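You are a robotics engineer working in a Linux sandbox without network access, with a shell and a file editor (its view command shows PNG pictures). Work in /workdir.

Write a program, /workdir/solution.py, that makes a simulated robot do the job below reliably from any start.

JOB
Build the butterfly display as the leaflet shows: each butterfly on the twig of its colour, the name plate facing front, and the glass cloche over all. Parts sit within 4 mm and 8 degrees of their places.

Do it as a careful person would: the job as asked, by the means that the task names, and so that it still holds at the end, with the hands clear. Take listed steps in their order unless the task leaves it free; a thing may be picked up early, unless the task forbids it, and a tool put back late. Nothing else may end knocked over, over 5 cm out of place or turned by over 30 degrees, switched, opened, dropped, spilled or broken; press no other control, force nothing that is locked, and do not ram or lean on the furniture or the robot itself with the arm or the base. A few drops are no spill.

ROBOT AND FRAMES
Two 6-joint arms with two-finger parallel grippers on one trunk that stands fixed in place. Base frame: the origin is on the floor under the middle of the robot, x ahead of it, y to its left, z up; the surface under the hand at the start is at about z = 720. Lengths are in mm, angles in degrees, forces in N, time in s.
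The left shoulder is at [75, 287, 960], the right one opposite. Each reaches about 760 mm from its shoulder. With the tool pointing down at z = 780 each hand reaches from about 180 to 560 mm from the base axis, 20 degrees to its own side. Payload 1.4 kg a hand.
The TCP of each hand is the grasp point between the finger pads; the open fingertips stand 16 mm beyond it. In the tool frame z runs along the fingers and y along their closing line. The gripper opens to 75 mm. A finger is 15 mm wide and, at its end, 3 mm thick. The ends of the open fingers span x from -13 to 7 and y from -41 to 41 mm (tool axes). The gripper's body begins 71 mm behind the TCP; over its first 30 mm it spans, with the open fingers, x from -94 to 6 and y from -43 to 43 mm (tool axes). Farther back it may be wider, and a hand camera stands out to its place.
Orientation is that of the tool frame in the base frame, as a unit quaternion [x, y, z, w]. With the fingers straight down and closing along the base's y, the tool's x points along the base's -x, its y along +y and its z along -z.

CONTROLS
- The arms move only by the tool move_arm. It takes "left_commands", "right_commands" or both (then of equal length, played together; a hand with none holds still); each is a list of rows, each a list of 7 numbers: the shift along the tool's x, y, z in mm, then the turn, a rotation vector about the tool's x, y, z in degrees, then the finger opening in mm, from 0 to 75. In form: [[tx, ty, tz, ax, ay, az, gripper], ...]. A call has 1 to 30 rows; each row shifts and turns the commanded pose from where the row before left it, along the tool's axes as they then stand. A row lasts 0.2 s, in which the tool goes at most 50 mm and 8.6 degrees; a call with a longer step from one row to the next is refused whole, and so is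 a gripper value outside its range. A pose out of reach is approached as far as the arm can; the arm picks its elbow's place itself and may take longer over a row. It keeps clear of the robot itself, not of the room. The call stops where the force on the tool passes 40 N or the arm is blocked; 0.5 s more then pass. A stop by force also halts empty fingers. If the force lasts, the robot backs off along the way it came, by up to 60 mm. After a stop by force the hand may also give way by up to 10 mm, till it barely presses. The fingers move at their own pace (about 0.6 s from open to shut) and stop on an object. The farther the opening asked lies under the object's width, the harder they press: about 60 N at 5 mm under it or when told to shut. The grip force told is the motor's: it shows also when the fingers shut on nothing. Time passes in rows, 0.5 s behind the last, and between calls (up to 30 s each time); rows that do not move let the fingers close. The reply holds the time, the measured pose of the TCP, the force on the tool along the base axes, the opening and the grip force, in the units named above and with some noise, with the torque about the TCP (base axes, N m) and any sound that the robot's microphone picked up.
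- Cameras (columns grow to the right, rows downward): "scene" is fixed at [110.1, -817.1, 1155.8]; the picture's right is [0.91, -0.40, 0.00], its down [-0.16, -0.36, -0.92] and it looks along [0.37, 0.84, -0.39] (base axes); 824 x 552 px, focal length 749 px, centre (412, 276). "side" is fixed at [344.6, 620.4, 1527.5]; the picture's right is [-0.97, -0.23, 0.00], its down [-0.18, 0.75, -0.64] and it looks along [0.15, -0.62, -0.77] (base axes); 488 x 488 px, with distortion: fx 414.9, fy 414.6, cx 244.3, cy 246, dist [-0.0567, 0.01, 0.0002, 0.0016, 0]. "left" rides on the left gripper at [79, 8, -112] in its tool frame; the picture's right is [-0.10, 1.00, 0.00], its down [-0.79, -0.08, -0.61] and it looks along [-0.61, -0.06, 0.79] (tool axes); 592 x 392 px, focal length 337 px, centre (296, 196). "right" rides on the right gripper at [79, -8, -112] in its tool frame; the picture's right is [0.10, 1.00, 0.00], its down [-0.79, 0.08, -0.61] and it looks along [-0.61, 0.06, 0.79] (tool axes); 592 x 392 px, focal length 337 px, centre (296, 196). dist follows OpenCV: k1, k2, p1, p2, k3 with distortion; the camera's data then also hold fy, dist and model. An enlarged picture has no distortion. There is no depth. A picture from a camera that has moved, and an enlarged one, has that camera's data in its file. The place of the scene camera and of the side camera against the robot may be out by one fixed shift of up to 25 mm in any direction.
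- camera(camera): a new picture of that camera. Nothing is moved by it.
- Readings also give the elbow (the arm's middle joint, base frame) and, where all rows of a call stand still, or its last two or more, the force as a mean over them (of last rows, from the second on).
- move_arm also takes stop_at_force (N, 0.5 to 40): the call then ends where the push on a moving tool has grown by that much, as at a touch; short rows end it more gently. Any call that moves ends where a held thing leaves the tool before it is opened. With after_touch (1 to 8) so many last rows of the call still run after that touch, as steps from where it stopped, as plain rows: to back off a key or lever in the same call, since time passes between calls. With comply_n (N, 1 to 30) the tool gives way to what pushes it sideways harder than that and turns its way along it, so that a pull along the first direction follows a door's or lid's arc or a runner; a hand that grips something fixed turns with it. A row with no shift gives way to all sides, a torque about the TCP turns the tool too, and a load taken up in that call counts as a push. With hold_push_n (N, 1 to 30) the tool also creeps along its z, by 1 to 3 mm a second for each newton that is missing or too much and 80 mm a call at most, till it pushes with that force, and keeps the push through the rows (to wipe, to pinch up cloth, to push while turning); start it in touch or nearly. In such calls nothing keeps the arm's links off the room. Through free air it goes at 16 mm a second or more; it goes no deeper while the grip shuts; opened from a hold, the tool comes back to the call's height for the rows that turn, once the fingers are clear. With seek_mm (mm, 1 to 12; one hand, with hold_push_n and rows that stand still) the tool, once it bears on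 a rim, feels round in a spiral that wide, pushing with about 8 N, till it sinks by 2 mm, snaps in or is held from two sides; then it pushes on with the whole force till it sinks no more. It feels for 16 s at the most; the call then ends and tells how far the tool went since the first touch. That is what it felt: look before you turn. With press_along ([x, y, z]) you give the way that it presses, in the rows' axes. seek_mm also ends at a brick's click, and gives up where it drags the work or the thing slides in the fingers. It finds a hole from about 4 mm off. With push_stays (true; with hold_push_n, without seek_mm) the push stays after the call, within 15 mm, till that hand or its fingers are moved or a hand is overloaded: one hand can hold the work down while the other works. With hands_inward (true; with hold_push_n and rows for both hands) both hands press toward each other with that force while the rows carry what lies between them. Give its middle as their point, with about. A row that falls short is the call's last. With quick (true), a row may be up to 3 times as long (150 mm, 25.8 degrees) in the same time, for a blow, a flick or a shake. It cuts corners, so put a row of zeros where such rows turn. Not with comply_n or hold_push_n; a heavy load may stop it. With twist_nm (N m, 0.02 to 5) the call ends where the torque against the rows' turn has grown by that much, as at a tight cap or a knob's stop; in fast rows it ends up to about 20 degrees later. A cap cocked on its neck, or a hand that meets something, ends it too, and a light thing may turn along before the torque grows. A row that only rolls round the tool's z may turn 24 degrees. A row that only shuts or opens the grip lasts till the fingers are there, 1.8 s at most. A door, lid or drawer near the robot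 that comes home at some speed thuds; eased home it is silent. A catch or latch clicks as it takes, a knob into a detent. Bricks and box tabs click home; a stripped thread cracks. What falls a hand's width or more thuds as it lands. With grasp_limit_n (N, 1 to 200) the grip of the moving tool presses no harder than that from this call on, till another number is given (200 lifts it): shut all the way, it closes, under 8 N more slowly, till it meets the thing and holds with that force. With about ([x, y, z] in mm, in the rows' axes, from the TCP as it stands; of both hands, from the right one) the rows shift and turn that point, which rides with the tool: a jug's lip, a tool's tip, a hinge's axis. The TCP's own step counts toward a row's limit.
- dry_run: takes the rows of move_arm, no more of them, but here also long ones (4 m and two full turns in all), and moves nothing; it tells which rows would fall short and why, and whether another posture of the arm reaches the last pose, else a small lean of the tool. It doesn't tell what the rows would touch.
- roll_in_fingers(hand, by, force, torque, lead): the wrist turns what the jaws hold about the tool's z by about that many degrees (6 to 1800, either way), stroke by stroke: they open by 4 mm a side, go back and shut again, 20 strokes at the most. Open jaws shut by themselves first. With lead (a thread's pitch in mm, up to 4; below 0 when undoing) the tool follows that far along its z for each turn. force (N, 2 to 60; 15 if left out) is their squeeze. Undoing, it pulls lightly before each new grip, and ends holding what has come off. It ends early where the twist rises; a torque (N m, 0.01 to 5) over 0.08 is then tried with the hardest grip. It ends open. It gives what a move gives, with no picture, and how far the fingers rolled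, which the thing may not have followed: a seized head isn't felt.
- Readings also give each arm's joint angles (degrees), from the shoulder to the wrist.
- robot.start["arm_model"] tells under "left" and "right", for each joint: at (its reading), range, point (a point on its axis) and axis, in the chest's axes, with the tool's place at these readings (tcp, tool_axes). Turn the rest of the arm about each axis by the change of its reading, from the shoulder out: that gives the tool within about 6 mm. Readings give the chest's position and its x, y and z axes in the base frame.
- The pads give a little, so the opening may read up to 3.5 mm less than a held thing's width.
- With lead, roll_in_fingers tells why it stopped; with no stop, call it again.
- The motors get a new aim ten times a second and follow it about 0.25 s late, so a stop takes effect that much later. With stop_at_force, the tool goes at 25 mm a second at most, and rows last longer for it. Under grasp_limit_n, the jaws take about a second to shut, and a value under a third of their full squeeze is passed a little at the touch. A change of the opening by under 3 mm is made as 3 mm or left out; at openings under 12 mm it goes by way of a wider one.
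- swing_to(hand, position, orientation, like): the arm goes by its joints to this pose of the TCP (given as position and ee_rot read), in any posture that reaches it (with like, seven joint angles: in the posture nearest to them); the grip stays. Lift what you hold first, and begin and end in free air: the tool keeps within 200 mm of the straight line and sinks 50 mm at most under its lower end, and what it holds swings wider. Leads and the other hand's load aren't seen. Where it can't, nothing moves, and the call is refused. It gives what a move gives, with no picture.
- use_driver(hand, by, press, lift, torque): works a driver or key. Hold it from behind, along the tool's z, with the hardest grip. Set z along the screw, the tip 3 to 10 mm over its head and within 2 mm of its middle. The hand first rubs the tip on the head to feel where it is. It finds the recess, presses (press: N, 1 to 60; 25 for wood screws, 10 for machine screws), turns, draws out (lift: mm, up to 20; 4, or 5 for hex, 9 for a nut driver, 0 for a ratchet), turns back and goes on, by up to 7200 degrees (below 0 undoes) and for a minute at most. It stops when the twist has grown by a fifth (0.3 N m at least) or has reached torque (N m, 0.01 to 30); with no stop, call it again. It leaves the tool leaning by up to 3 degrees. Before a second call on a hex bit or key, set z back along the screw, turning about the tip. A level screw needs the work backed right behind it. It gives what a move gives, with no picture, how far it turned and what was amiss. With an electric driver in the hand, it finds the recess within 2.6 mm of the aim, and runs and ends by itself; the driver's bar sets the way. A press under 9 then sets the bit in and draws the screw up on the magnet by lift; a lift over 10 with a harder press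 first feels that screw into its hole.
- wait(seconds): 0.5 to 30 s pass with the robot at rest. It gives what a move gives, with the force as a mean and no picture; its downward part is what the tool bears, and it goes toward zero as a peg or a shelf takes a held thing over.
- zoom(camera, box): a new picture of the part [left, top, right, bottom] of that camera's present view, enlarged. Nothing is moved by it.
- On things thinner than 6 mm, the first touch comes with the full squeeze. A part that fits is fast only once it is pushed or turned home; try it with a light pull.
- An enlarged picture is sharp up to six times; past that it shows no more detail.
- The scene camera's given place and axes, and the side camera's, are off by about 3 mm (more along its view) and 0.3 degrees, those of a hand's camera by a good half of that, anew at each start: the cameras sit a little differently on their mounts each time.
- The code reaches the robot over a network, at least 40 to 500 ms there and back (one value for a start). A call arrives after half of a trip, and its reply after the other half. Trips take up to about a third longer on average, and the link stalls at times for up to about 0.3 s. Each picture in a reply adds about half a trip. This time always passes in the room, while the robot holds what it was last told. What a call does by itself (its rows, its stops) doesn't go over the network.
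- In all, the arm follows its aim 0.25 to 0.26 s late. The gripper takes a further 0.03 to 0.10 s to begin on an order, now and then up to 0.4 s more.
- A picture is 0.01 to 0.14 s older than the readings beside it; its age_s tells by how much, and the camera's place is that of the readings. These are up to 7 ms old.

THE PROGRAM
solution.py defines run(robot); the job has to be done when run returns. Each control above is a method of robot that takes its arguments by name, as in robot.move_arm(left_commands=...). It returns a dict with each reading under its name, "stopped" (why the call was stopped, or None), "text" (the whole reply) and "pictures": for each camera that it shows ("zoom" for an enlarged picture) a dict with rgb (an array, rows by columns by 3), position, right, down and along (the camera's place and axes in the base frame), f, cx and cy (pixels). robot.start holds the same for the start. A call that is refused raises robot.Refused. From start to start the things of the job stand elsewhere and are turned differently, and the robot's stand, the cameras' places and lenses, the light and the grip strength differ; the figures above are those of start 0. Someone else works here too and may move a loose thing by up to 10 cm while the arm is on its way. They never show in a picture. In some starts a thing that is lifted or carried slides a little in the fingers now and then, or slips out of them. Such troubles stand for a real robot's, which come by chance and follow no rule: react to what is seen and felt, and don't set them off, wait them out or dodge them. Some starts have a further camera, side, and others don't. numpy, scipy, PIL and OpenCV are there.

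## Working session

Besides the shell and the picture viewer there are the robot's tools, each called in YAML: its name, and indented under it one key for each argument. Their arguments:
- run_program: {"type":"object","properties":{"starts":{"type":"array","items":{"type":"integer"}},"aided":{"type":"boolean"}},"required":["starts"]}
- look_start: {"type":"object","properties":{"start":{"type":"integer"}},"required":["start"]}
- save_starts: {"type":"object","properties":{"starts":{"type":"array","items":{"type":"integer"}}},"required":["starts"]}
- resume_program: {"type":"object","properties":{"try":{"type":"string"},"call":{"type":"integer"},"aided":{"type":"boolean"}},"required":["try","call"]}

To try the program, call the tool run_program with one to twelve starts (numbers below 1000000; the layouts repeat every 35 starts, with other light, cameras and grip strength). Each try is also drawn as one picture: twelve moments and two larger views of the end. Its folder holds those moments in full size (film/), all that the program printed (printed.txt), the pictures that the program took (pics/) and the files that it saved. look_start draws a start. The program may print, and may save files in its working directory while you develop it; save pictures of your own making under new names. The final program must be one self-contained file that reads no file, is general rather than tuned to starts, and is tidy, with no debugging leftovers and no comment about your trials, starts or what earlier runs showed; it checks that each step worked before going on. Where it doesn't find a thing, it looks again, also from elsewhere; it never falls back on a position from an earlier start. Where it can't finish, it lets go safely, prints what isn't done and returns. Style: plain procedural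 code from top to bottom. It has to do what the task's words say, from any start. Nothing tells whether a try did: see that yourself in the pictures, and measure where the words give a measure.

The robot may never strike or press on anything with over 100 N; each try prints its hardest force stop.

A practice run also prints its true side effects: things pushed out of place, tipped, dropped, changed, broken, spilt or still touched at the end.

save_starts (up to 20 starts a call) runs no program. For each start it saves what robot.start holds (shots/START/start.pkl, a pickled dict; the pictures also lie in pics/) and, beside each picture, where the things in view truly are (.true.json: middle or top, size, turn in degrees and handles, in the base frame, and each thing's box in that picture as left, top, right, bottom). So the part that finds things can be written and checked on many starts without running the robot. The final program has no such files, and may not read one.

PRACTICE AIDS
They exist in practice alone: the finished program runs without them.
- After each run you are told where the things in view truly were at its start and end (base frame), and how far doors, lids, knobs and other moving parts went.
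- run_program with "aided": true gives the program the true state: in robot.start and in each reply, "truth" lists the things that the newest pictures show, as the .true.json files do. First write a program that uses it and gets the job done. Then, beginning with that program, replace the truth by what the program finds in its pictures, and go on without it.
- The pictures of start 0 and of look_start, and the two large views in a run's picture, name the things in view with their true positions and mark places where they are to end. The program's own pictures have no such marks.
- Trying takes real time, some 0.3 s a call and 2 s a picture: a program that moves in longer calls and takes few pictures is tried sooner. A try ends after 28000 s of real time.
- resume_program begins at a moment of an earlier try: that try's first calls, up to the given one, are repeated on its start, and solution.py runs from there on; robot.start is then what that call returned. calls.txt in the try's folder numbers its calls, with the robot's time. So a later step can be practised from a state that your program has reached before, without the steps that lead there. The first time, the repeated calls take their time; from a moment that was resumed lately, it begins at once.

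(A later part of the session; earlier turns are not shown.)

View /workdir/v/a.png

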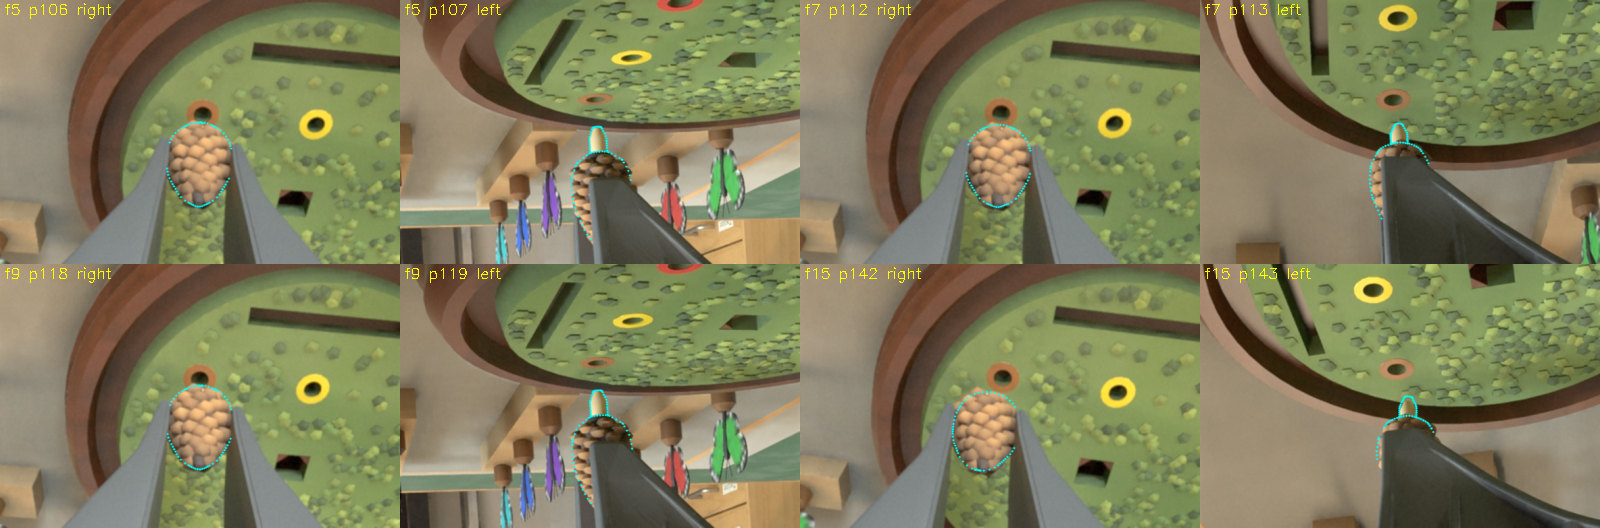

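```bash
cd /workdir && cat src/b_shapes.py src/c_vision.py
```

```text
# ------------------------------------------------------------------ shapes

def thinned(points, spacing):
    """Indices of about one point for each cube of that size."""
    return np.unique(np.round(points[:, :3] / spacing), axis=0, return_index=True)[1]


def solid(points, colour=None, spacing=2.0, rough=0.0):
    """A convex piece with its planes and with samples of its edges and its skin.

    rough tells by how many mm the real outline may differ from the piece's.
    """
    hull = ConvexHull(points)
    edges, skin = [], []
    for face, corners in enumerate(hull.simplices):
        normal, (a, b, c) = hull.equations[face, :3], hull.points[corners]
        count = int(max(norm(b - a), norm(c - a)) / spacing * 1.5) + 2
        u, v = np.array(np.triu_indices(count + 1)) / count
        spots = a + np.outer(u, b - a) + np.outer(1 - v, c - a)
        skin.append(np.c_[spots, np.tile(normal, (len(spots), 1))])
        for corner, other in enumerate(hull.neighbors[face]):
            beside = hull.equations[other, :3]
            if other > face and normal @ beside < 0.9999:
                start, end = hull.points[np.delete(corners, corner)]
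                count = int(norm(end - start) / spacing) + 1
                edges += [np.r_[start + (end - start) * share, unit(end - start), normal, beside]
                          for share in (np.arange(count) + 0.5) / count]
    skin, corners = np.concatenate(skin), hull.points[hull.vertices]
    middle = (corners.min(axis=0) + corners.max(axis=0)) / 2
    return dict(planes=np.unique(hull.equations.round(4), axis=0), corners=corners,
                middle=np.r_[middle, 1], size=norm(corners - middle).max(), colour=colour, rough=rough,
                edges=np.array(edges), skin=skin[thinned(skin, spacing)])


def ring(radius, height, at=(0, 0), sides=24):
    angles = np.arange(sides) * 2 * np.pi / sides
    return np.c_[at[0] + radius * np.cos(angles), at[1] + radius * np.sin(angles),
                 np.full(sides, height)]


def lathe(profile, colour=None, at=(0, 0), sides=24, spacing=2.0, rough=0.0):
    """A round piece from (radius, height) pairs."""
    return solid(np.concatenate([ring(*step, at, sides) for step in profile]), colour, spacing, rough)


def disc(radius, height, colour, at=(0, 0)):
    return lathe([(radius, height - 0.03), (radius, height + 0.03)], colour, at)


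def box(xs, ys, zs, colour=None, spacing=2.0):
    return solid(list(itertools.product(xs, ys, zs)), colour, spacing)


def slot(x, y, z, half_x, half_y):
    return box((x - half_x, x + half_x), (y - half_y, y + half_y), (z - 0.03, z + 0.03), "hole")


def prism(outline, heights, colour):
    return solid([(*corner, height) for corner in outline for height in heights], colour)


def depth_in(piece, points):
    """How far points lie inside a piece; below zero they lie outside."""
    return -(points @ piece["planes"][:, :3].T + piece["planes"][:, 3]).max(axis=1)


def shape(pieces, *bounds):
    """Joins pieces and keeps the samples that no other piece covers; bounds widen what it rests on."""
    joined = dict(pieces=pieces)
    for kind, cover in (("edges", 0.1), ("skin", 0.01)):
        samples = np.concatenate([piece[kind] for piece in pieces])
        owner = np.repeat(np.arange(len(pieces)), [len(piece[kind]) for piece in pieces])
        bare = np.max([depth_in(piece, samples[:, :3]) for piece in pieces], axis=0) < cover
        joined[kind], joined[kind + "_owner"] = samples[bare], owner[bare]
    joined["colours"] = np.array([piece["colour"] or "" for piece in pieces])
    joined["rough"] = np.array([piece["rough"] if piece["colour"] else np.inf for piece in pieces])
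    corners = np.concatenate([piece["corners"] for piece in pieces] + list(bounds))
    joined["middle"] = (corners.min(axis=0) + corners.max(axis=0)) / 2
    joined["radius"] = norm(corners - joined["middle"]).max()
    joined["hull"] = solid(corners[thinned(corners, 3)], spacing=50)
    joined["cloud"] = joined["skin"][thinned(joined["skin"], 2.5 + joined["radius"] / 150), :3]
    return joined


def key_outline(half):
    """The branches' pegs and sockets: a square with two corners cut off."""
    return np.array([(1, 1), (1, -1), (-0.29, -1), (-1, -0.29), (-1, 0.29), (-0.29, 1)]) * half


def polar(radius, angle):
    return radius * np.array([np.cos(np.radians(angle)), np.sin(np.radians(angle))])


LOWER_SLEEVES = {"green": (48, -32, 46.8), "white": (48, 32, 46.8),
                 "orange": (52, -90, 46.8), "blue": (52, 90, 46.8)}
UPPER_SLEEVES = {"purple": (0, 0, 70), "teal": (40, -58, 50.4), "pink": (40, 58, 50.4),
                 "red": (40, -132, 50.4), "yellow": (40, 132, 50.4)}
RINGS = {"fir cone": (-34, -43), "toadstool": (-34, 43), "snail": (-34, 0)}
SLOT_X, TRUNK_X = -59.55, 4.0


def branch_shape(trunk, sleeves):
    pieces = trunk + [prism(key_outline(6.5), (0, 12.5), "wood")]
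    for colour, (radius, angle, top) in sleeves.items():
        at = polar(radius, angle)
        pieces += [lathe([(6.1, top - 12), (6.1, top)], colour, at),
                   disc(2.4, top, "hole", at),
                   lathe([(5.9, top - 15.5), (5.9, top - 12)], None, at, 12)]
        if radius:
            joints = [apply(spin(2, angle) @ shift(out, 0, height) @ spin(1, 70), ring(size, 0, sides=10))
                      for out, height, size in ((8, top - 26, 5.3), (radius / 2 + 3, top - 21.5, 4.5),
                                                (radius, top - 13, 3.4))]
            pieces += [solid(np.r_[joints[0], joints[1]], "twig", 3, 0.8),
                       solid(np.r_[joints[1], joints[2]], "twig", 3, 0.8)]
    return shape(pieces)


def butterfly_shape(colour):
    fore = [(1, 39.4), (1, 41.5), (12.1, 57.2), (15.5, 56.7), (18.7, 55), (21, 52.2), (22.2, 48.5),
            (21.8, 45), (20.3, 41.8), (17.8, 39.3)]
    hind = [(1, 41), (2.6, 28.5), (6.5, 27.4), (10.3, 28.3), (13.3, 30.5), (15.2, 33.7), (15.4, 37),
            (14.3, 41)]
    patch = [(2, 36), (4, 30.5), (9, 31), (16.5, 43), (17, 49), (11, 52.5), (2, 41.5)]
    pieces = [lathe([(6, 12), (6, 21.5), (2.7, 25.5)], "brown"),
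              lathe([(1.3, 0), (2, 3), (2, 12.5)], "pin", sides=12, spacing=1),
              lathe([(0.9, 25), (1.7, 43), (1.1, 48.3)], "black", sides=8, rough=0.2)]
    for side in (-1, 1):
        for corners, half, shade, rough in ((fore, 0.35, "wing", 0.4), (hind, 0.2, "wing", 0.4),
                                            (patch, 0.4, colour, np.inf)):
            corners = [(x, side * y, z) for y, z in corners for x in (-half, half)]
            pieces.append(solid(corners, shade, rough=rough))
    return shape(pieces)


def ornament_shape(pieces, *bounds):
    return shape([*pieces, lathe([(1.6, 0), (3, 3.5), (3, 9.5)], "wood", sides=16, spacing=1)], *bounds)


def whorl(first, last):
    """The snail's spiral tube between two angles from its mouth."""
    mouth = apply(shift(3.36, 0, -15.6) @ spin(0, 90), ring(1, 0, sides=16) * (9.25, 7.1, 1))
    return solid(np.concatenate([apply(shift(0, 0, 31.6) @ spin(2, angle), mouth * np.exp(-angle / 706))
                                 for angle in range(first, last + 1, 20 + first // 40)]), "shell", rough=0.3)


def base_shape():
    pieces = [lathe([(73.1, 0), (76, -12)], "moss", sides=90, spacing=6),
              lathe([(99.4, -23), (96.5, -8), (93, -4)], "mahogany", sides=36, spacing=4, rough=np.inf),
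              lathe([(95.6, TRAY), (99.3, -30), (100, -22)], "mahogany", sides=96, spacing=6.6, rough=0.4),
              slot(SLOT_X, 0, 0, 3, 28.5), slot(TRUNK_X, 0, 0, 6.9, 6.9)]
    for at, colour in zip(RINGS.values(), ("brown", "red", "yellow")):
        pieces += [disc(6.16, 0.15, colour, at), disc(3.27, 0.18, "hole", at)]
    return shape(pieces)


def tray_shape():
    """The racks and stands that are fixed on the tray."""
    blocks = [((x - 11, x + 11), (y - 95, y + 95), -20) for x, y in RACKS]
    blocks += [((x - 20, x + 20), (y - 20, y + 20), -20) for x, y in STANDS.values()]
    blocks += [((-151, -129), (-36, 36), -24), ((-111, -89), (265, 415), -22)]
    holes = [disc(2.4, -20, "hole", at) for at in RACK_HOLES] + [slot(-140, 0, -24, 3, 28.5)]
    holes += [slot(x, y, -20, 6.9, 6.9) for x, y in STANDS.values()]
    return shape([box(xs, ys, (TRAY, top), "wood", 3) for xs, ys, top in blocks] + holes)


RACKS = ((55, -215), (-20, -260), (-95, -305))
RACK_HOLES = [(x, y + step) for x, y in RACKS for step in (-75, 0, 75)]
STANDS = {"lower branch": (-85, 190), "upper branch": (75, 180)}
FINGERTIP = [(5.5, 37.5, 15.7), (5.5, 39.9, 15.7), (-6.5, 37.5, 15.5), (6.5, 43.3, -3.9), (6.5, 37.5, -3.9)]
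SHAPES = {
    "base": base_shape(),
    "tray": tray_shape(),
    "fingertips": shape([solid([(x, side * y, z) for x, y, z in FINGERTIP], "finger", 1) for side in (-1, 1)]),
    "fir cone": ornament_shape([lathe([(4, 9.3), (8.2, 12.3), (10.3, 17), (10.7, 22), (9.9, 28), (6.9, 36.5),
                                       (2.6, 43)], "scales", rough=1.0)]),
    "toadstool": ornament_shape([lathe([(12.5, 30), (12.3, 33), (9.8, 37), (5, 40), (1, 41)], "red"),
                                 lathe([(6.8, 8), (5.4, 30.5)], "stem")]),
    "snail": ornament_shape([whorl(120, 400), whorl(0, 160), whorl(360, 770), whorl(720, 1500),
                             lathe([(6, 8), (6, 12)], "olive")], ring(11, 12), ring(11, 31)),
    "name plate": shape([box((-2.5, 2.5), (-28, 28), (0, 29), "black"),
                         box((-2.53, -2.47), (-25, 25), (10, 27), "gold")]),
    "lower branch": branch_shape([lathe([(14.3, 12), (13.8, 38), (12.8, 64)], "bark", spacing=3, rough=0.3),
                                  disc(12.7, 64, "wood"),
                                  prism(key_outline(6.9), (64, 64.06), "hole")], LOWER_SLEEVES),
    "upper branch": branch_shape([lathe([(12.8, 12), (10.8, 33), (8.3, 54.5)], "bark", spacing=3, rough=0.4)],
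                                 UPPER_SLEEVES),
    "cloche": shape([lathe([(7, 190), (13, 195), (13, 207), (6, 212.5)], "knob", rough=0.4),
                     lathe([(81.75, 0.47), (81.75, 0.53)], "rim", sides=90, spacing=4),
                     lathe([(83, 1), (83, 128), (77, 149), (59, 167), (32, 179), (5, 183)], None,
                           sides=36, spacing=5)]),
    **{colour + " butterfly": butterfly_shape(colour) for colour in (*LOWER_SLEEVES, *UPPER_SLEEVES)},
}


def finger_pieces(side):
    """One finger with its slide, shut, in the tool's frame."""
    cuts = [(16, -6, 3), (0, -22, 8), (-30, -50, 21), (-57, -96, 28), (-85, -96, 28)]
    return [solid([(x, side * y, z) for z, back, thick in cuts[first:last]
                   for x in (back, 6.5) for y in (0, thick)], spacing=8)
            for first, last in ((0, 2), (1, 3), (2, 4), (3, 5))]


FINGERS = {side: finger_pieces(side) for side in (-1, 1)}
PALM = [box((-96, 7), (-45, 45), (-100, -68), spacing=12),
        lathe([(30, -85), (30, -195)], at=(-43, 0), sides=10, spacing=12),
        box((62, 104), (-28, 28), (-143, -96), spacing=12),
        box((-20, 70), (-14, 14), (-133, -107), spacing=12)]
ARM_PIECES = {2: box((-35, 280), (-38, 38), (-20, 95), spacing=16),
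              3: box((-35, 110), (-38, 38), (-35, 75), spacing=16)}


def hand_pieces(opening):
    """The gripper's pieces, each with its place in the tool's frame."""
    fingers = [(piece, shift(0, side * opening / 2, 0)) for side in FINGERS for piece in FINGERS[side]]
    return fingers + [(piece, np.eye(4)) for piece in PALM]


HAND_CORNERS = np.concatenate([apply(place, piece["corners"]) for piece, place in hand_pieces(30)])


def arm_pieces(arm, joints, opening):
    """The pieces of a whole arm, each with its place in the table frame."""
    frames = links(arm["hand"], joints + arm["offsets"])
    tool = true_tool(arm, joints)
    return ([(piece, tool @ place) for piece, place in hand_pieces(opening)]
            + [(piece, arm["mount"] @ frames[link]) for link, piece in ARM_PIECES.items()])


def placed_pieces(name, pose):
    """The pieces of a thing that hide what is behind them."""
    return [(piece, pose) for piece in SHAPES[name]["pieces"] if name != "cloche"]


# ------------------------------------------------------------------ vision

# hue, half width of hue, least and most saturation, least and most brightness
COLOURS = {
    "moss": (76, 18, 0.40, 0.85, 0.15, 0.9), "green": (115, 22, 0.45, 1, 0.15, 1),
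    "teal": (175, 20, 0.40, 1, 0.12, 1), "blue": (227, 16, 0.50, 1, 0.15, 1),
    "purple": (273, 18, 0.38, 1, 0.12, 1), "pink": (340, 14, 0.25, 0.62, 0.3, 1),
    "red": (4, 10, 0.64, 1, 0.15, 1), "orange": (25, 7, 0.74, 1, 0.33, 1),
    "yellow": (47, 8, 0.62, 1, 0.25, 1), "gold": (43, 7, 0.57, 0.9, 0.2, 0.85),
    "olive": (42, 10, 0.45, 0.8, 0.12, 0.6), "brown": (24, 5, 0.53, 0.88, 0.08, 0.48),
    "bark": (27, 7, 0.33, 0.62, 0.1, 0.55), "twig": (27, 7, 0.33, 0.62, 0.1, 0.55),
    "wood": (31, 6, 0.38, 0.7, 0.25, 1), "white": (30, 180, 0, 0.17, 0.35, 1),
    "stem": (35, 25, 0.08, 0.42, 0.2, 1), "pin": (30, 180, 0, 0.4, 0.1, 1),
    "shell": (43, 6, 0.62, 0.9, 0.25, 1), "mahogany": (16, 8, 0.4, 0.85, 0.08, 0.6),
    "wing": (30, 180, 0, 0.45, 0, 0.5), "scales": (23, 6, 0.4, 0.9, 0.03, 0.72),
    "black": (30, 180, 0, 1, 0, 0.2), "finger": (30, 180, 0, 0.35, 0, 0.35),
    "sheen": (30, 180, 0, 0.12, 0, 0.6),
}
MOSS_RGB, ROOM_RGB = np.array([0.37, 0.42, 0.215]), np.array([0.39, 0.36, 0.295])
DIMMEST, OVEREXPOSED = 0.04, 245
# how bright a pixel with none to three overexposed channels may truly be; colours that still count when too bright
MOST_GLARE, SUNLIT = (0, 1.4, 2.4, 0), ("brown", "gold")
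# how far from the expected outline edges are sought, round by round
NEAR, FAR = (2.5, 1.5, 0.8, 0.6), (8, 6, 4, 2.5, 1.5, 0.8)


def picture_from(shot, pose, point, balance, fingers, other_arm):
    """A picture with its camera's pose, its pixels per mm at a point, its glare and what blocks its view.

    The fingers' pieces are placed in the camera's frame, the other arm's in the table frame.
    """
    rgb = cv2.GaussianBlur(shot["rgb"].astype(np.float32), (0, 0), 0.8)
    glare = np.nonzero(rgb.max(axis=2) > OVEREXPOSED)
    return dict(log=np.log(rgb * np.float32(balance / 255) + DIMMEST), glare=glare, clipped=rgb[glare] > OVEREXPOSED,
                pose=pose, f=shot["f"], centre=np.array([shot["cx"], shot["cy"]]) - 0.5,
                scale=shot["f"] / norm(point - pose[:3, 3]), fingers=fingers, other_arm=other_arm, maps={})


def project(picture, points):
    local = (points - picture["pose"][:3, 3]) @ picture["pose"][:3, :3]
    return local[..., :2] / np.maximum(local[..., 2:], 1) * picture["f"] + picture["centre"]


def rays(picture, pixels):
    flat = (np.asarray(pixels) - picture["centre"]) / picture["f"]
    return unit(np.c_[flat, np.ones(len(flat))] @ picture["pose"][:3, :3].T)


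def inside(picture, pixels, border=2):
    size = np.array(picture["log"].shape[1::-1])
    return ((pixels > border) & (pixels < size - 1 - border)).all(axis=-1)


def sample(image, pixels):
    """The image's values at an array of rows by columns of pixel positions."""
< truncated lines 291-318 >
...ey would be on a thing of this colour."""
    rgb, glare, clipped = np.exp(picture["log"]) - DIMMEST, picture["glare"], picture["clipped"]
    hue, _, pale, deep, _, _ = COLOURS[colour]
    shade = cv2.cvtColor(np.float32([[(hue, (pale + deep) / 2, 1)]]), cv2.COLOR_HSV2RGB)[0, 0]
    light = np.minimum(rgb[glare][:, shade.argmin()] / shade.min(), np.take(MOST_GLARE, clipped.sum(axis=1)))
    rgb[glare] = np.maximum(rgb[glare], clipped * np.outer(light, shade))
    return rgb


def colour_map(picture, colour, blur=0):
    """For each pixel, from 0 to 255, how well it matches a colour; the latest maps are kept."""
    maps = picture["maps"]
    if (colour, blur) in maps:
        image = maps.pop((colour, blur))
    elif blur:
        image = cv2.blur(colour_map(picture, colour), (2 * blur + 1, 2 * blur + 1))
    elif colour == "rim":
        image = np.uint8(255 * rim_lines(picture))
    else:
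        hue, saturation, value = cv2.split(cv2.cvtColor(without_glare(picture, colour), cv2.COLOR_RGB2HSV))
        middle, width, pale, deep, dark, bright = COLOURS[colour]
        misses = [(np.abs(wrap(hue - middle)) - width) / (0.5 * width), (pale - saturation) / 0.08,
                  (saturation - deep) / 0.08, (dark - value) / 0.07,
                  np.minimum((np.minimum(value, 1) - bright) / 0.12, 0.55 if colour in SUNLIT else 1)]
        image = np.clip(1 - np.max(misses, axis=0), 0, 1)
        image = np.uint8(255 * (mottled(picture, image) if colour == "scales" else image))
    if len(maps) > 18:
        del maps[next(iter(maps))]
    maps[colour, blur] = image
    return image


def likeness(picture, colour, pixels, blur=0):
    """From 0 to 1, how well the picture matches a colour at these pixels."""
    return sample(colour_map(picture, colour, blur), pixels) / 255


def patch_likeness(picture, colour, points, size):
    """From 0 to 1, how well the picture matches a colour over squares, size mm across, round these points."""
    sums = cv2.integral(colour_map(picture, colour), sdepth=cv2.CV_64F)
    halves = size / 2 * picture["f"] / norm(points - picture["pose"][:3, 3])
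    signs = np.array([(1, 1), (-1, -1), (1, -1), (-1, 1)])
    corners = sample(sums, project(picture, points) + 0.5 + signs[:, None] * halves[:, None])
    return signs.prod(axis=1) @ corners / (255 * 4 * halves ** 2)


def hidden(eye, points, blockers):
    """Which points cannot be seen from the eye because of (piece, pose) blockers."""
    blocked = np.zeros(len(points), bool)
    balls = np.array([pose @ piece["middle"] for piece, pose in blockers]).reshape(-1, 4)[:, :3] - eye
    sizes = np.array([piece["size"] for piece, _ in blockers])
    along = unit(points - eye) @ balls.T
    crossed = (norm(balls) ** 2 - along ** 2 < sizes ** 2) & (along - sizes < norm(points - eye)[:, None])
    for index in np.flatnonzero(crossed.any(axis=0)):
        (piece, pose), near = blockers[index], np.flatnonzero(crossed[:, index] & ~blocked)
        normals = piece["planes"][:, :3] @ pose[:3, :3].T
        offsets = piece["planes"][:, 3] + 0.25 - normals @ pose[:3, 3]
        start, end = points[near] @ normals.T + offsets, normals @ eye + offsets
        share = start / (start - end + 1e-9)
        enters = np.where(start > 0, np.where(end > 0, 2, share), 0).max(axis=1)
        leaves = np.where((start <= 0) & (end > 0), share, 1).min(axis=1)
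        blocked[near] = enters < leaves
    return blocked


def unseen(picture, points, blockers):
    """Which points lie behind the blockers or the robot's hands in a picture."""
    fingers = [(piece, picture["pose"] @ place) for piece, place in picture["fingers"]]
    return hidden(picture["pose"][:3, 3], points, [*blockers, *fingers, *picture["other_arm"]])


def outline(picture, name, pose, blockers):
    """The visible silhouette samples of a shape's pieces: place, tangent, outward, piece."""
    model, eye = SHAPES[name], picture["pose"][:3, 3]
    edges, owners = model["edges"], model["edges_owner"]
    view = apply(inv(pose), eye) - edges[:, :3]
    first, second = np.sum(edges[:, 6:9] * view, axis=1), np.sum(edges[:, 9:] * view, axis=1)
    edge_on = (model["colours"][owners] == "wing") & (np.abs(unit(view)[:, 0]) < 0.035)
    keep = np.flatnonzero((first * second < 0) & np.isfinite(model["rough"][owners]) & ~edge_on)
    keep = keep[inside(picture, project(picture, apply(pose, edges[keep, :3])))]
    keep = keep[~unseen(picture, apply(pose, edges[keep, :3]), placed_pieces(name, pose) + blockers)]
    outward = edges[keep, 6:9] * np.abs(second[keep, None]) + edges[keep, 9:] * np.abs(first[keep, None])
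    return edges[keep, :3], edges[keep, 3:6], unit(outward), owners[keep]


def find_edges(picture, points, tangents, outward, colours, reach):
    """Searches across each silhouette sample, reach mm each way, for the edge in the picture.

    Gives the normals of the planes through the eye and those edges, and their strengths.
    """
    eye, pixels = picture["pose"][:3, 3], project(picture, points)
    across = np.cross(tangents, points - eye)
    across = unit(across * np.sign(np.sum(across * outward, axis=1))[:, None])
    normals = unit(project(picture, points + 0.05 * across) - pixels)
    spans = np.clip(reach * picture["f"] / norm(points - eye), 2, 40)[:, None]
    steps = np.arange(-int(spans.max()) - 4, int(spans.max()) + 5)
    line = pixels[:, None] + steps[:, None] * normals[:, None]
    profile = sample(picture["log"], line)
    change = profile[:, 4:-2] - profile[:, 2:-4]
    grey = change.mean(axis=2)
    contrast = np.hypot(grey, 1.5 * norm(change - grey[..., None]))
    strength = np.zeros_like(contrast)
    for colour in set(colours):
        rows = colours == colour
        if colour == "hole":
            contrast[rows] = np.maximum(grey[rows], 0)
            match = 1.0
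        elif colour == "rim":
            contrast[rows] = likeness(picture, colour, line[rows], 1)[:, 3:-3] / 3
            match = 1.0
        elif colour == "knob":
            contrast[rows] = 2 * np.maximum(change[rows, :, 0] - change[rows, :, 1], 0)
            match = 1.0
        elif colour == "scales":
            like = likeness(picture, colour, line[rows], int(picture["scale"] / 2) + 1)
            contrast[rows] = np.maximum(like[:, :-6] - like[:, 6:], 0) ** 2
            match = 1.0
        else:
            like = likeness(picture, colour, line[rows])
            like = np.maximum(like, 0.4 * likeness(picture, "sheen", line[rows])) if colour == "black" else like
            match = (0.2 + 0.8 * np.maximum(like[:, :-6], like[:, 1:-5])) * (1 - 0.6 * like[:, 6:])
        strength[rows] = match * contrast[rows] / (contrast[rows] + 0.15)
    before, at, after = contrast[:, :-2], contrast[:, 1:-1], contrast[:, 2:]
    strength = strength[:, 1:-1] * ((at >= before) & (at > after))
    strength *= np.abs(steps[4:-4]) <= spans
    best = np.arange(len(points)), (strength * (1 - 0.4 * (steps[4:-4] / spans) ** 2)).argmax(axis=1)
    fine = (before - after)[best] / np.minimum(2 * (before - 2 * at + after)[best], -1e-6)
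    found = pixels + (steps[4:-4][best[1]] + np.clip(fine, -0.5, 0.5))[:, None] * normals
    planes = unit(np.cross(rays(picture, found), tangents))
    return planes, strength[best] * inside(picture, found)


def moved(pose, step, centre):
    """The pose shifted and turned about a centre; step holds mm and degrees, table axes."""
    rotation = turn(step[..., 3:])
    return frame(rotation, centre - (rotation @ centre[..., None])[..., 0] + step[..., :3]) @ pose


def fit_edges(pictures, name, pose, doubt, blockers=(), reaches=NEAR, slack=(0.7, 0.12)):
    """Fits a thing's pose within its doubt, and the cameras' within their slack, to the edges seen.

    Doubt and slack are in mm and degrees. Gives the pose, the share of its outline
    that was found, the pictures with their new camera poses and the information matrix.
    """
    model, views = SHAPES[name], [dict(picture) for picture in pictures]
    prior = np.concatenate([np.repeat(each, 6 // len(each)) for each in [doubt] + [slack] * len(views)]) ** -2.0
    total = np.zeros(len(prior))
    for index, reach in enumerate(reaches):
        if index % 2 == 0:
            outlines = [outline(view, name, pose, list(blockers)) for view in views]
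        found = {}
        for k, (view, (points, tangents, outward, owners)) in enumerate(zip(views, outlines), 1):
            if len(points) > 3:
                planes, strength = find_edges(view, apply(pose, points), tangents @ pose[:3, :3].T,
                                              outward @ pose[:3, :3].T, model["colours"][owners],
                                              reach + model["rough"][owners])
                found[k] = points, planes @ view["pose"][:3, :3], strength, owners
        for _ in range(3):
            centres = [apply(pose, model["middle"])] + [view["pose"][:3, 3] for view in views]
            matrix, vector, (good, count) = np.diag(prior), prior * total, np.zeros((2, len(views)))
            for k, (points, planes, strength, owners) in found.items():
                points, planes = apply(pose, points), planes @ views[k - 1]["pose"][:3, :3].T
                misses = np.sum(planes * (points - centres[k]), axis=1)
                grain = 0.2 + model["rough"][owners] + 0.5 * norm(centres[0] - centres[k]) / views[k - 1]["f"]
                weights = strength / (1 + (misses / np.maximum(0.3 * reach, 0.6 * grain)) ** 2) / grain ** 2
                slopes = np.zeros((len(points), len(prior)))
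                for mover, sign in ((0, 1), (k, -1)):
                    slopes[:, 6 * mover:6 * mover + 6] = sign * np.c_[
                        planes, np.radians(np.cross(points - centres[mover], planes))]
                matrix, vector = matrix + slopes.T * weights @ slopes, vector + slopes.T @ (weights * misses)
                good[k - 1], count[k - 1] = np.sum((strength > 0.15) & (np.abs(misses) < 1.5 * grain)), len(points)
            steps = -np.linalg.solve(matrix, vector).reshape(-1, 6)
            total += steps.ravel()
            pose = moved(pose, steps[0], centres[0])
            for view, step, centre in zip(views, steps[1:], centres[1:]):
                view["pose"] = moved(view["pose"], step, centre)
    return dict(pose=pose, pictures=views, information=matrix, support=good.sum() / (count.sum() + 10),
                found=good, sought=count)


RANDOM = np.random.default_rng(0)
UNTELLING = (None, "hole", "pin", "twig", "wing", "knob")
FAINT = ("stem", "wood", "olive", "black")


def telling_spots(name):
    """Skin samples, about as many of each piece with a telling colour: place, normal, weight.

    An ornament also has spots round its body, which count against that colour.
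    """
    model, chosen = SHAPES[name], []
    for index, piece in enumerate(model["pieces"]):
        if piece["colour"] not in UNTELLING:
            own = RANDOM.permutation(np.flatnonzero(model["skin_owner"] == index))
            chosen += list(own[:100 if index == 0 else 25 if piece["colour"] in FAINT else 50])
    spots, colours = np.c_[model["skin"][chosen], np.ones(len(chosen))], model["colours"][model["skin_owner"][chosen]]
    halo = spots[:100 * (name in RINGS)] * (1, 1, 1, 1, 1, 1, -1)
    halo[:, :3] += 2.5 * halo[:, 3:6]
    return np.r_[spots, halo], np.r_[colours, colours[:len(halo)]]


SPOTS = {name: telling_spots(name) for name in SHAPES}
SPOTS["cloche"] = np.c_[ring(81.75, 0.5, sides=150), np.tile((0, 0, 1, 1), (150, 1))], np.full(150, "rim")


def spots_in_sight(picture, name, pose, blockers):
    """The spots that are in sight, and some beside the outline that count against a colour."""
    (spots, colours), eye = SPOTS[name], picture["pose"][:3, 3]
    seen = ~unseen(picture, apply(pose, spots[:, :3]), placed_pieces(name, pose) + blockers) & (spots[:, 6] > 0)
    points, _, outward, owners = outline(picture, name, pose, blockers)
    shades, view = SHAPES[name]["colours"][owners], unit(apply(inv(pose), eye) - points)
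    outward = unit(outward - view * np.sum(outward * view, axis=1)[:, None])
    halo = RANDOM.permutation(np.flatnonzero(~np.isin(shades, [*UNTELLING[1:], "rim"])))[:seen.sum() // 3]
    return (np.r_[spots[seen], np.c_[points + 2 * outward, outward, -np.ones(len(view))][halo]],
            np.r_[colours[seen], shades[halo]])


def colour_tallies(pictures, spot_sets, poses, blur):
    """For each colour and pose, how many spots agree with the pictures and how many are seen."""
    tallies, axes = {}, np.swapaxes(poses[:, :3, :3], 1, 2)
    for picture, (spots, colours) in zip(pictures, spot_sets):
        points = spots[:, :3] @ axes + poses[:, None, :3, 3]
        view, pixels = picture["pose"][:3, 3] - points, project(picture, points)
        facing = np.einsum("...i,...i", unit(view), spots[:, 3:6] @ axes)
        facing = np.where(spots[:, 6] > 0, 3 * facing, 2 - 5 * np.abs(facing))
        weights = spots[:, 6] * np.clip(facing, 0, 1) * inside(picture, pixels)
        size = int(blur * picture["f"] / norm(picture["pose"][:3, 3] - poses[0, :3, 3]))
        for colour in set(colours):
            rows = colours == colour
            agreed = likeness(picture, colour, pixels[:, rows], size) * weights[:, rows]
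            counts = np.array([agreed, np.maximum(weights[:, rows], 0)]).sum(axis=2)
            tallies[colour] = tallies.get(colour, 0) + counts
    return tallies


def colour_scores(pictures, spot_sets, poses, blur):
    """For each pose, up to 1, how well the colours in the pictures agree with the spots."""
    agreed, seen = sum(colour_tallies(pictures, spot_sets, poses, blur).values(), np.zeros((2, len(poses))))
    return agreed / (seen + 8)


def search(pictures, name, seeds, doubt, blockers=None, rounds=7, count=400):
    """Improves poses by trial: copies the best ones with ever smaller random changes.

    doubt gives the first changes in mm and degrees. With blockers the seeds lie
    close together, and only what is in sight at the first counts. Gives pose and score.
    """
    spot_sets = [SPOTS[name] if blockers is None else spots_in_sight(picture, name, seeds[0], blockers)
                 for picture in pictures]
    poses, spread = np.asarray(seeds), np.repeat(doubt, 6 // len(doubt))
    middle = np.r_[SHAPES[name]["middle"], 1]
    for index in range(rounds + 1):
        scores = colour_scores(pictures, spot_sets, poses, 2.0 if index < 4 else 0.7)
        if blockers is not None:
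            strays = np.c_[((poses - seeds[0]) @ middle)[:, :3], turn_of(poses @ inv(seeds[0]))]
            scores -= 0.006 * norm(strays / spread) ** 2
        best = poses[np.argsort(-scores)[:count // 16]]
        parents = best[RANDOM.integers(len(best), size=count)]
        steps = RANDOM.normal(size=(count, 6)) * spread * 0.7 ** index
        poses = np.concatenate([best, moved(parents, steps, (parents @ middle)[:, :3])])
    return best[0], scores.max()
```

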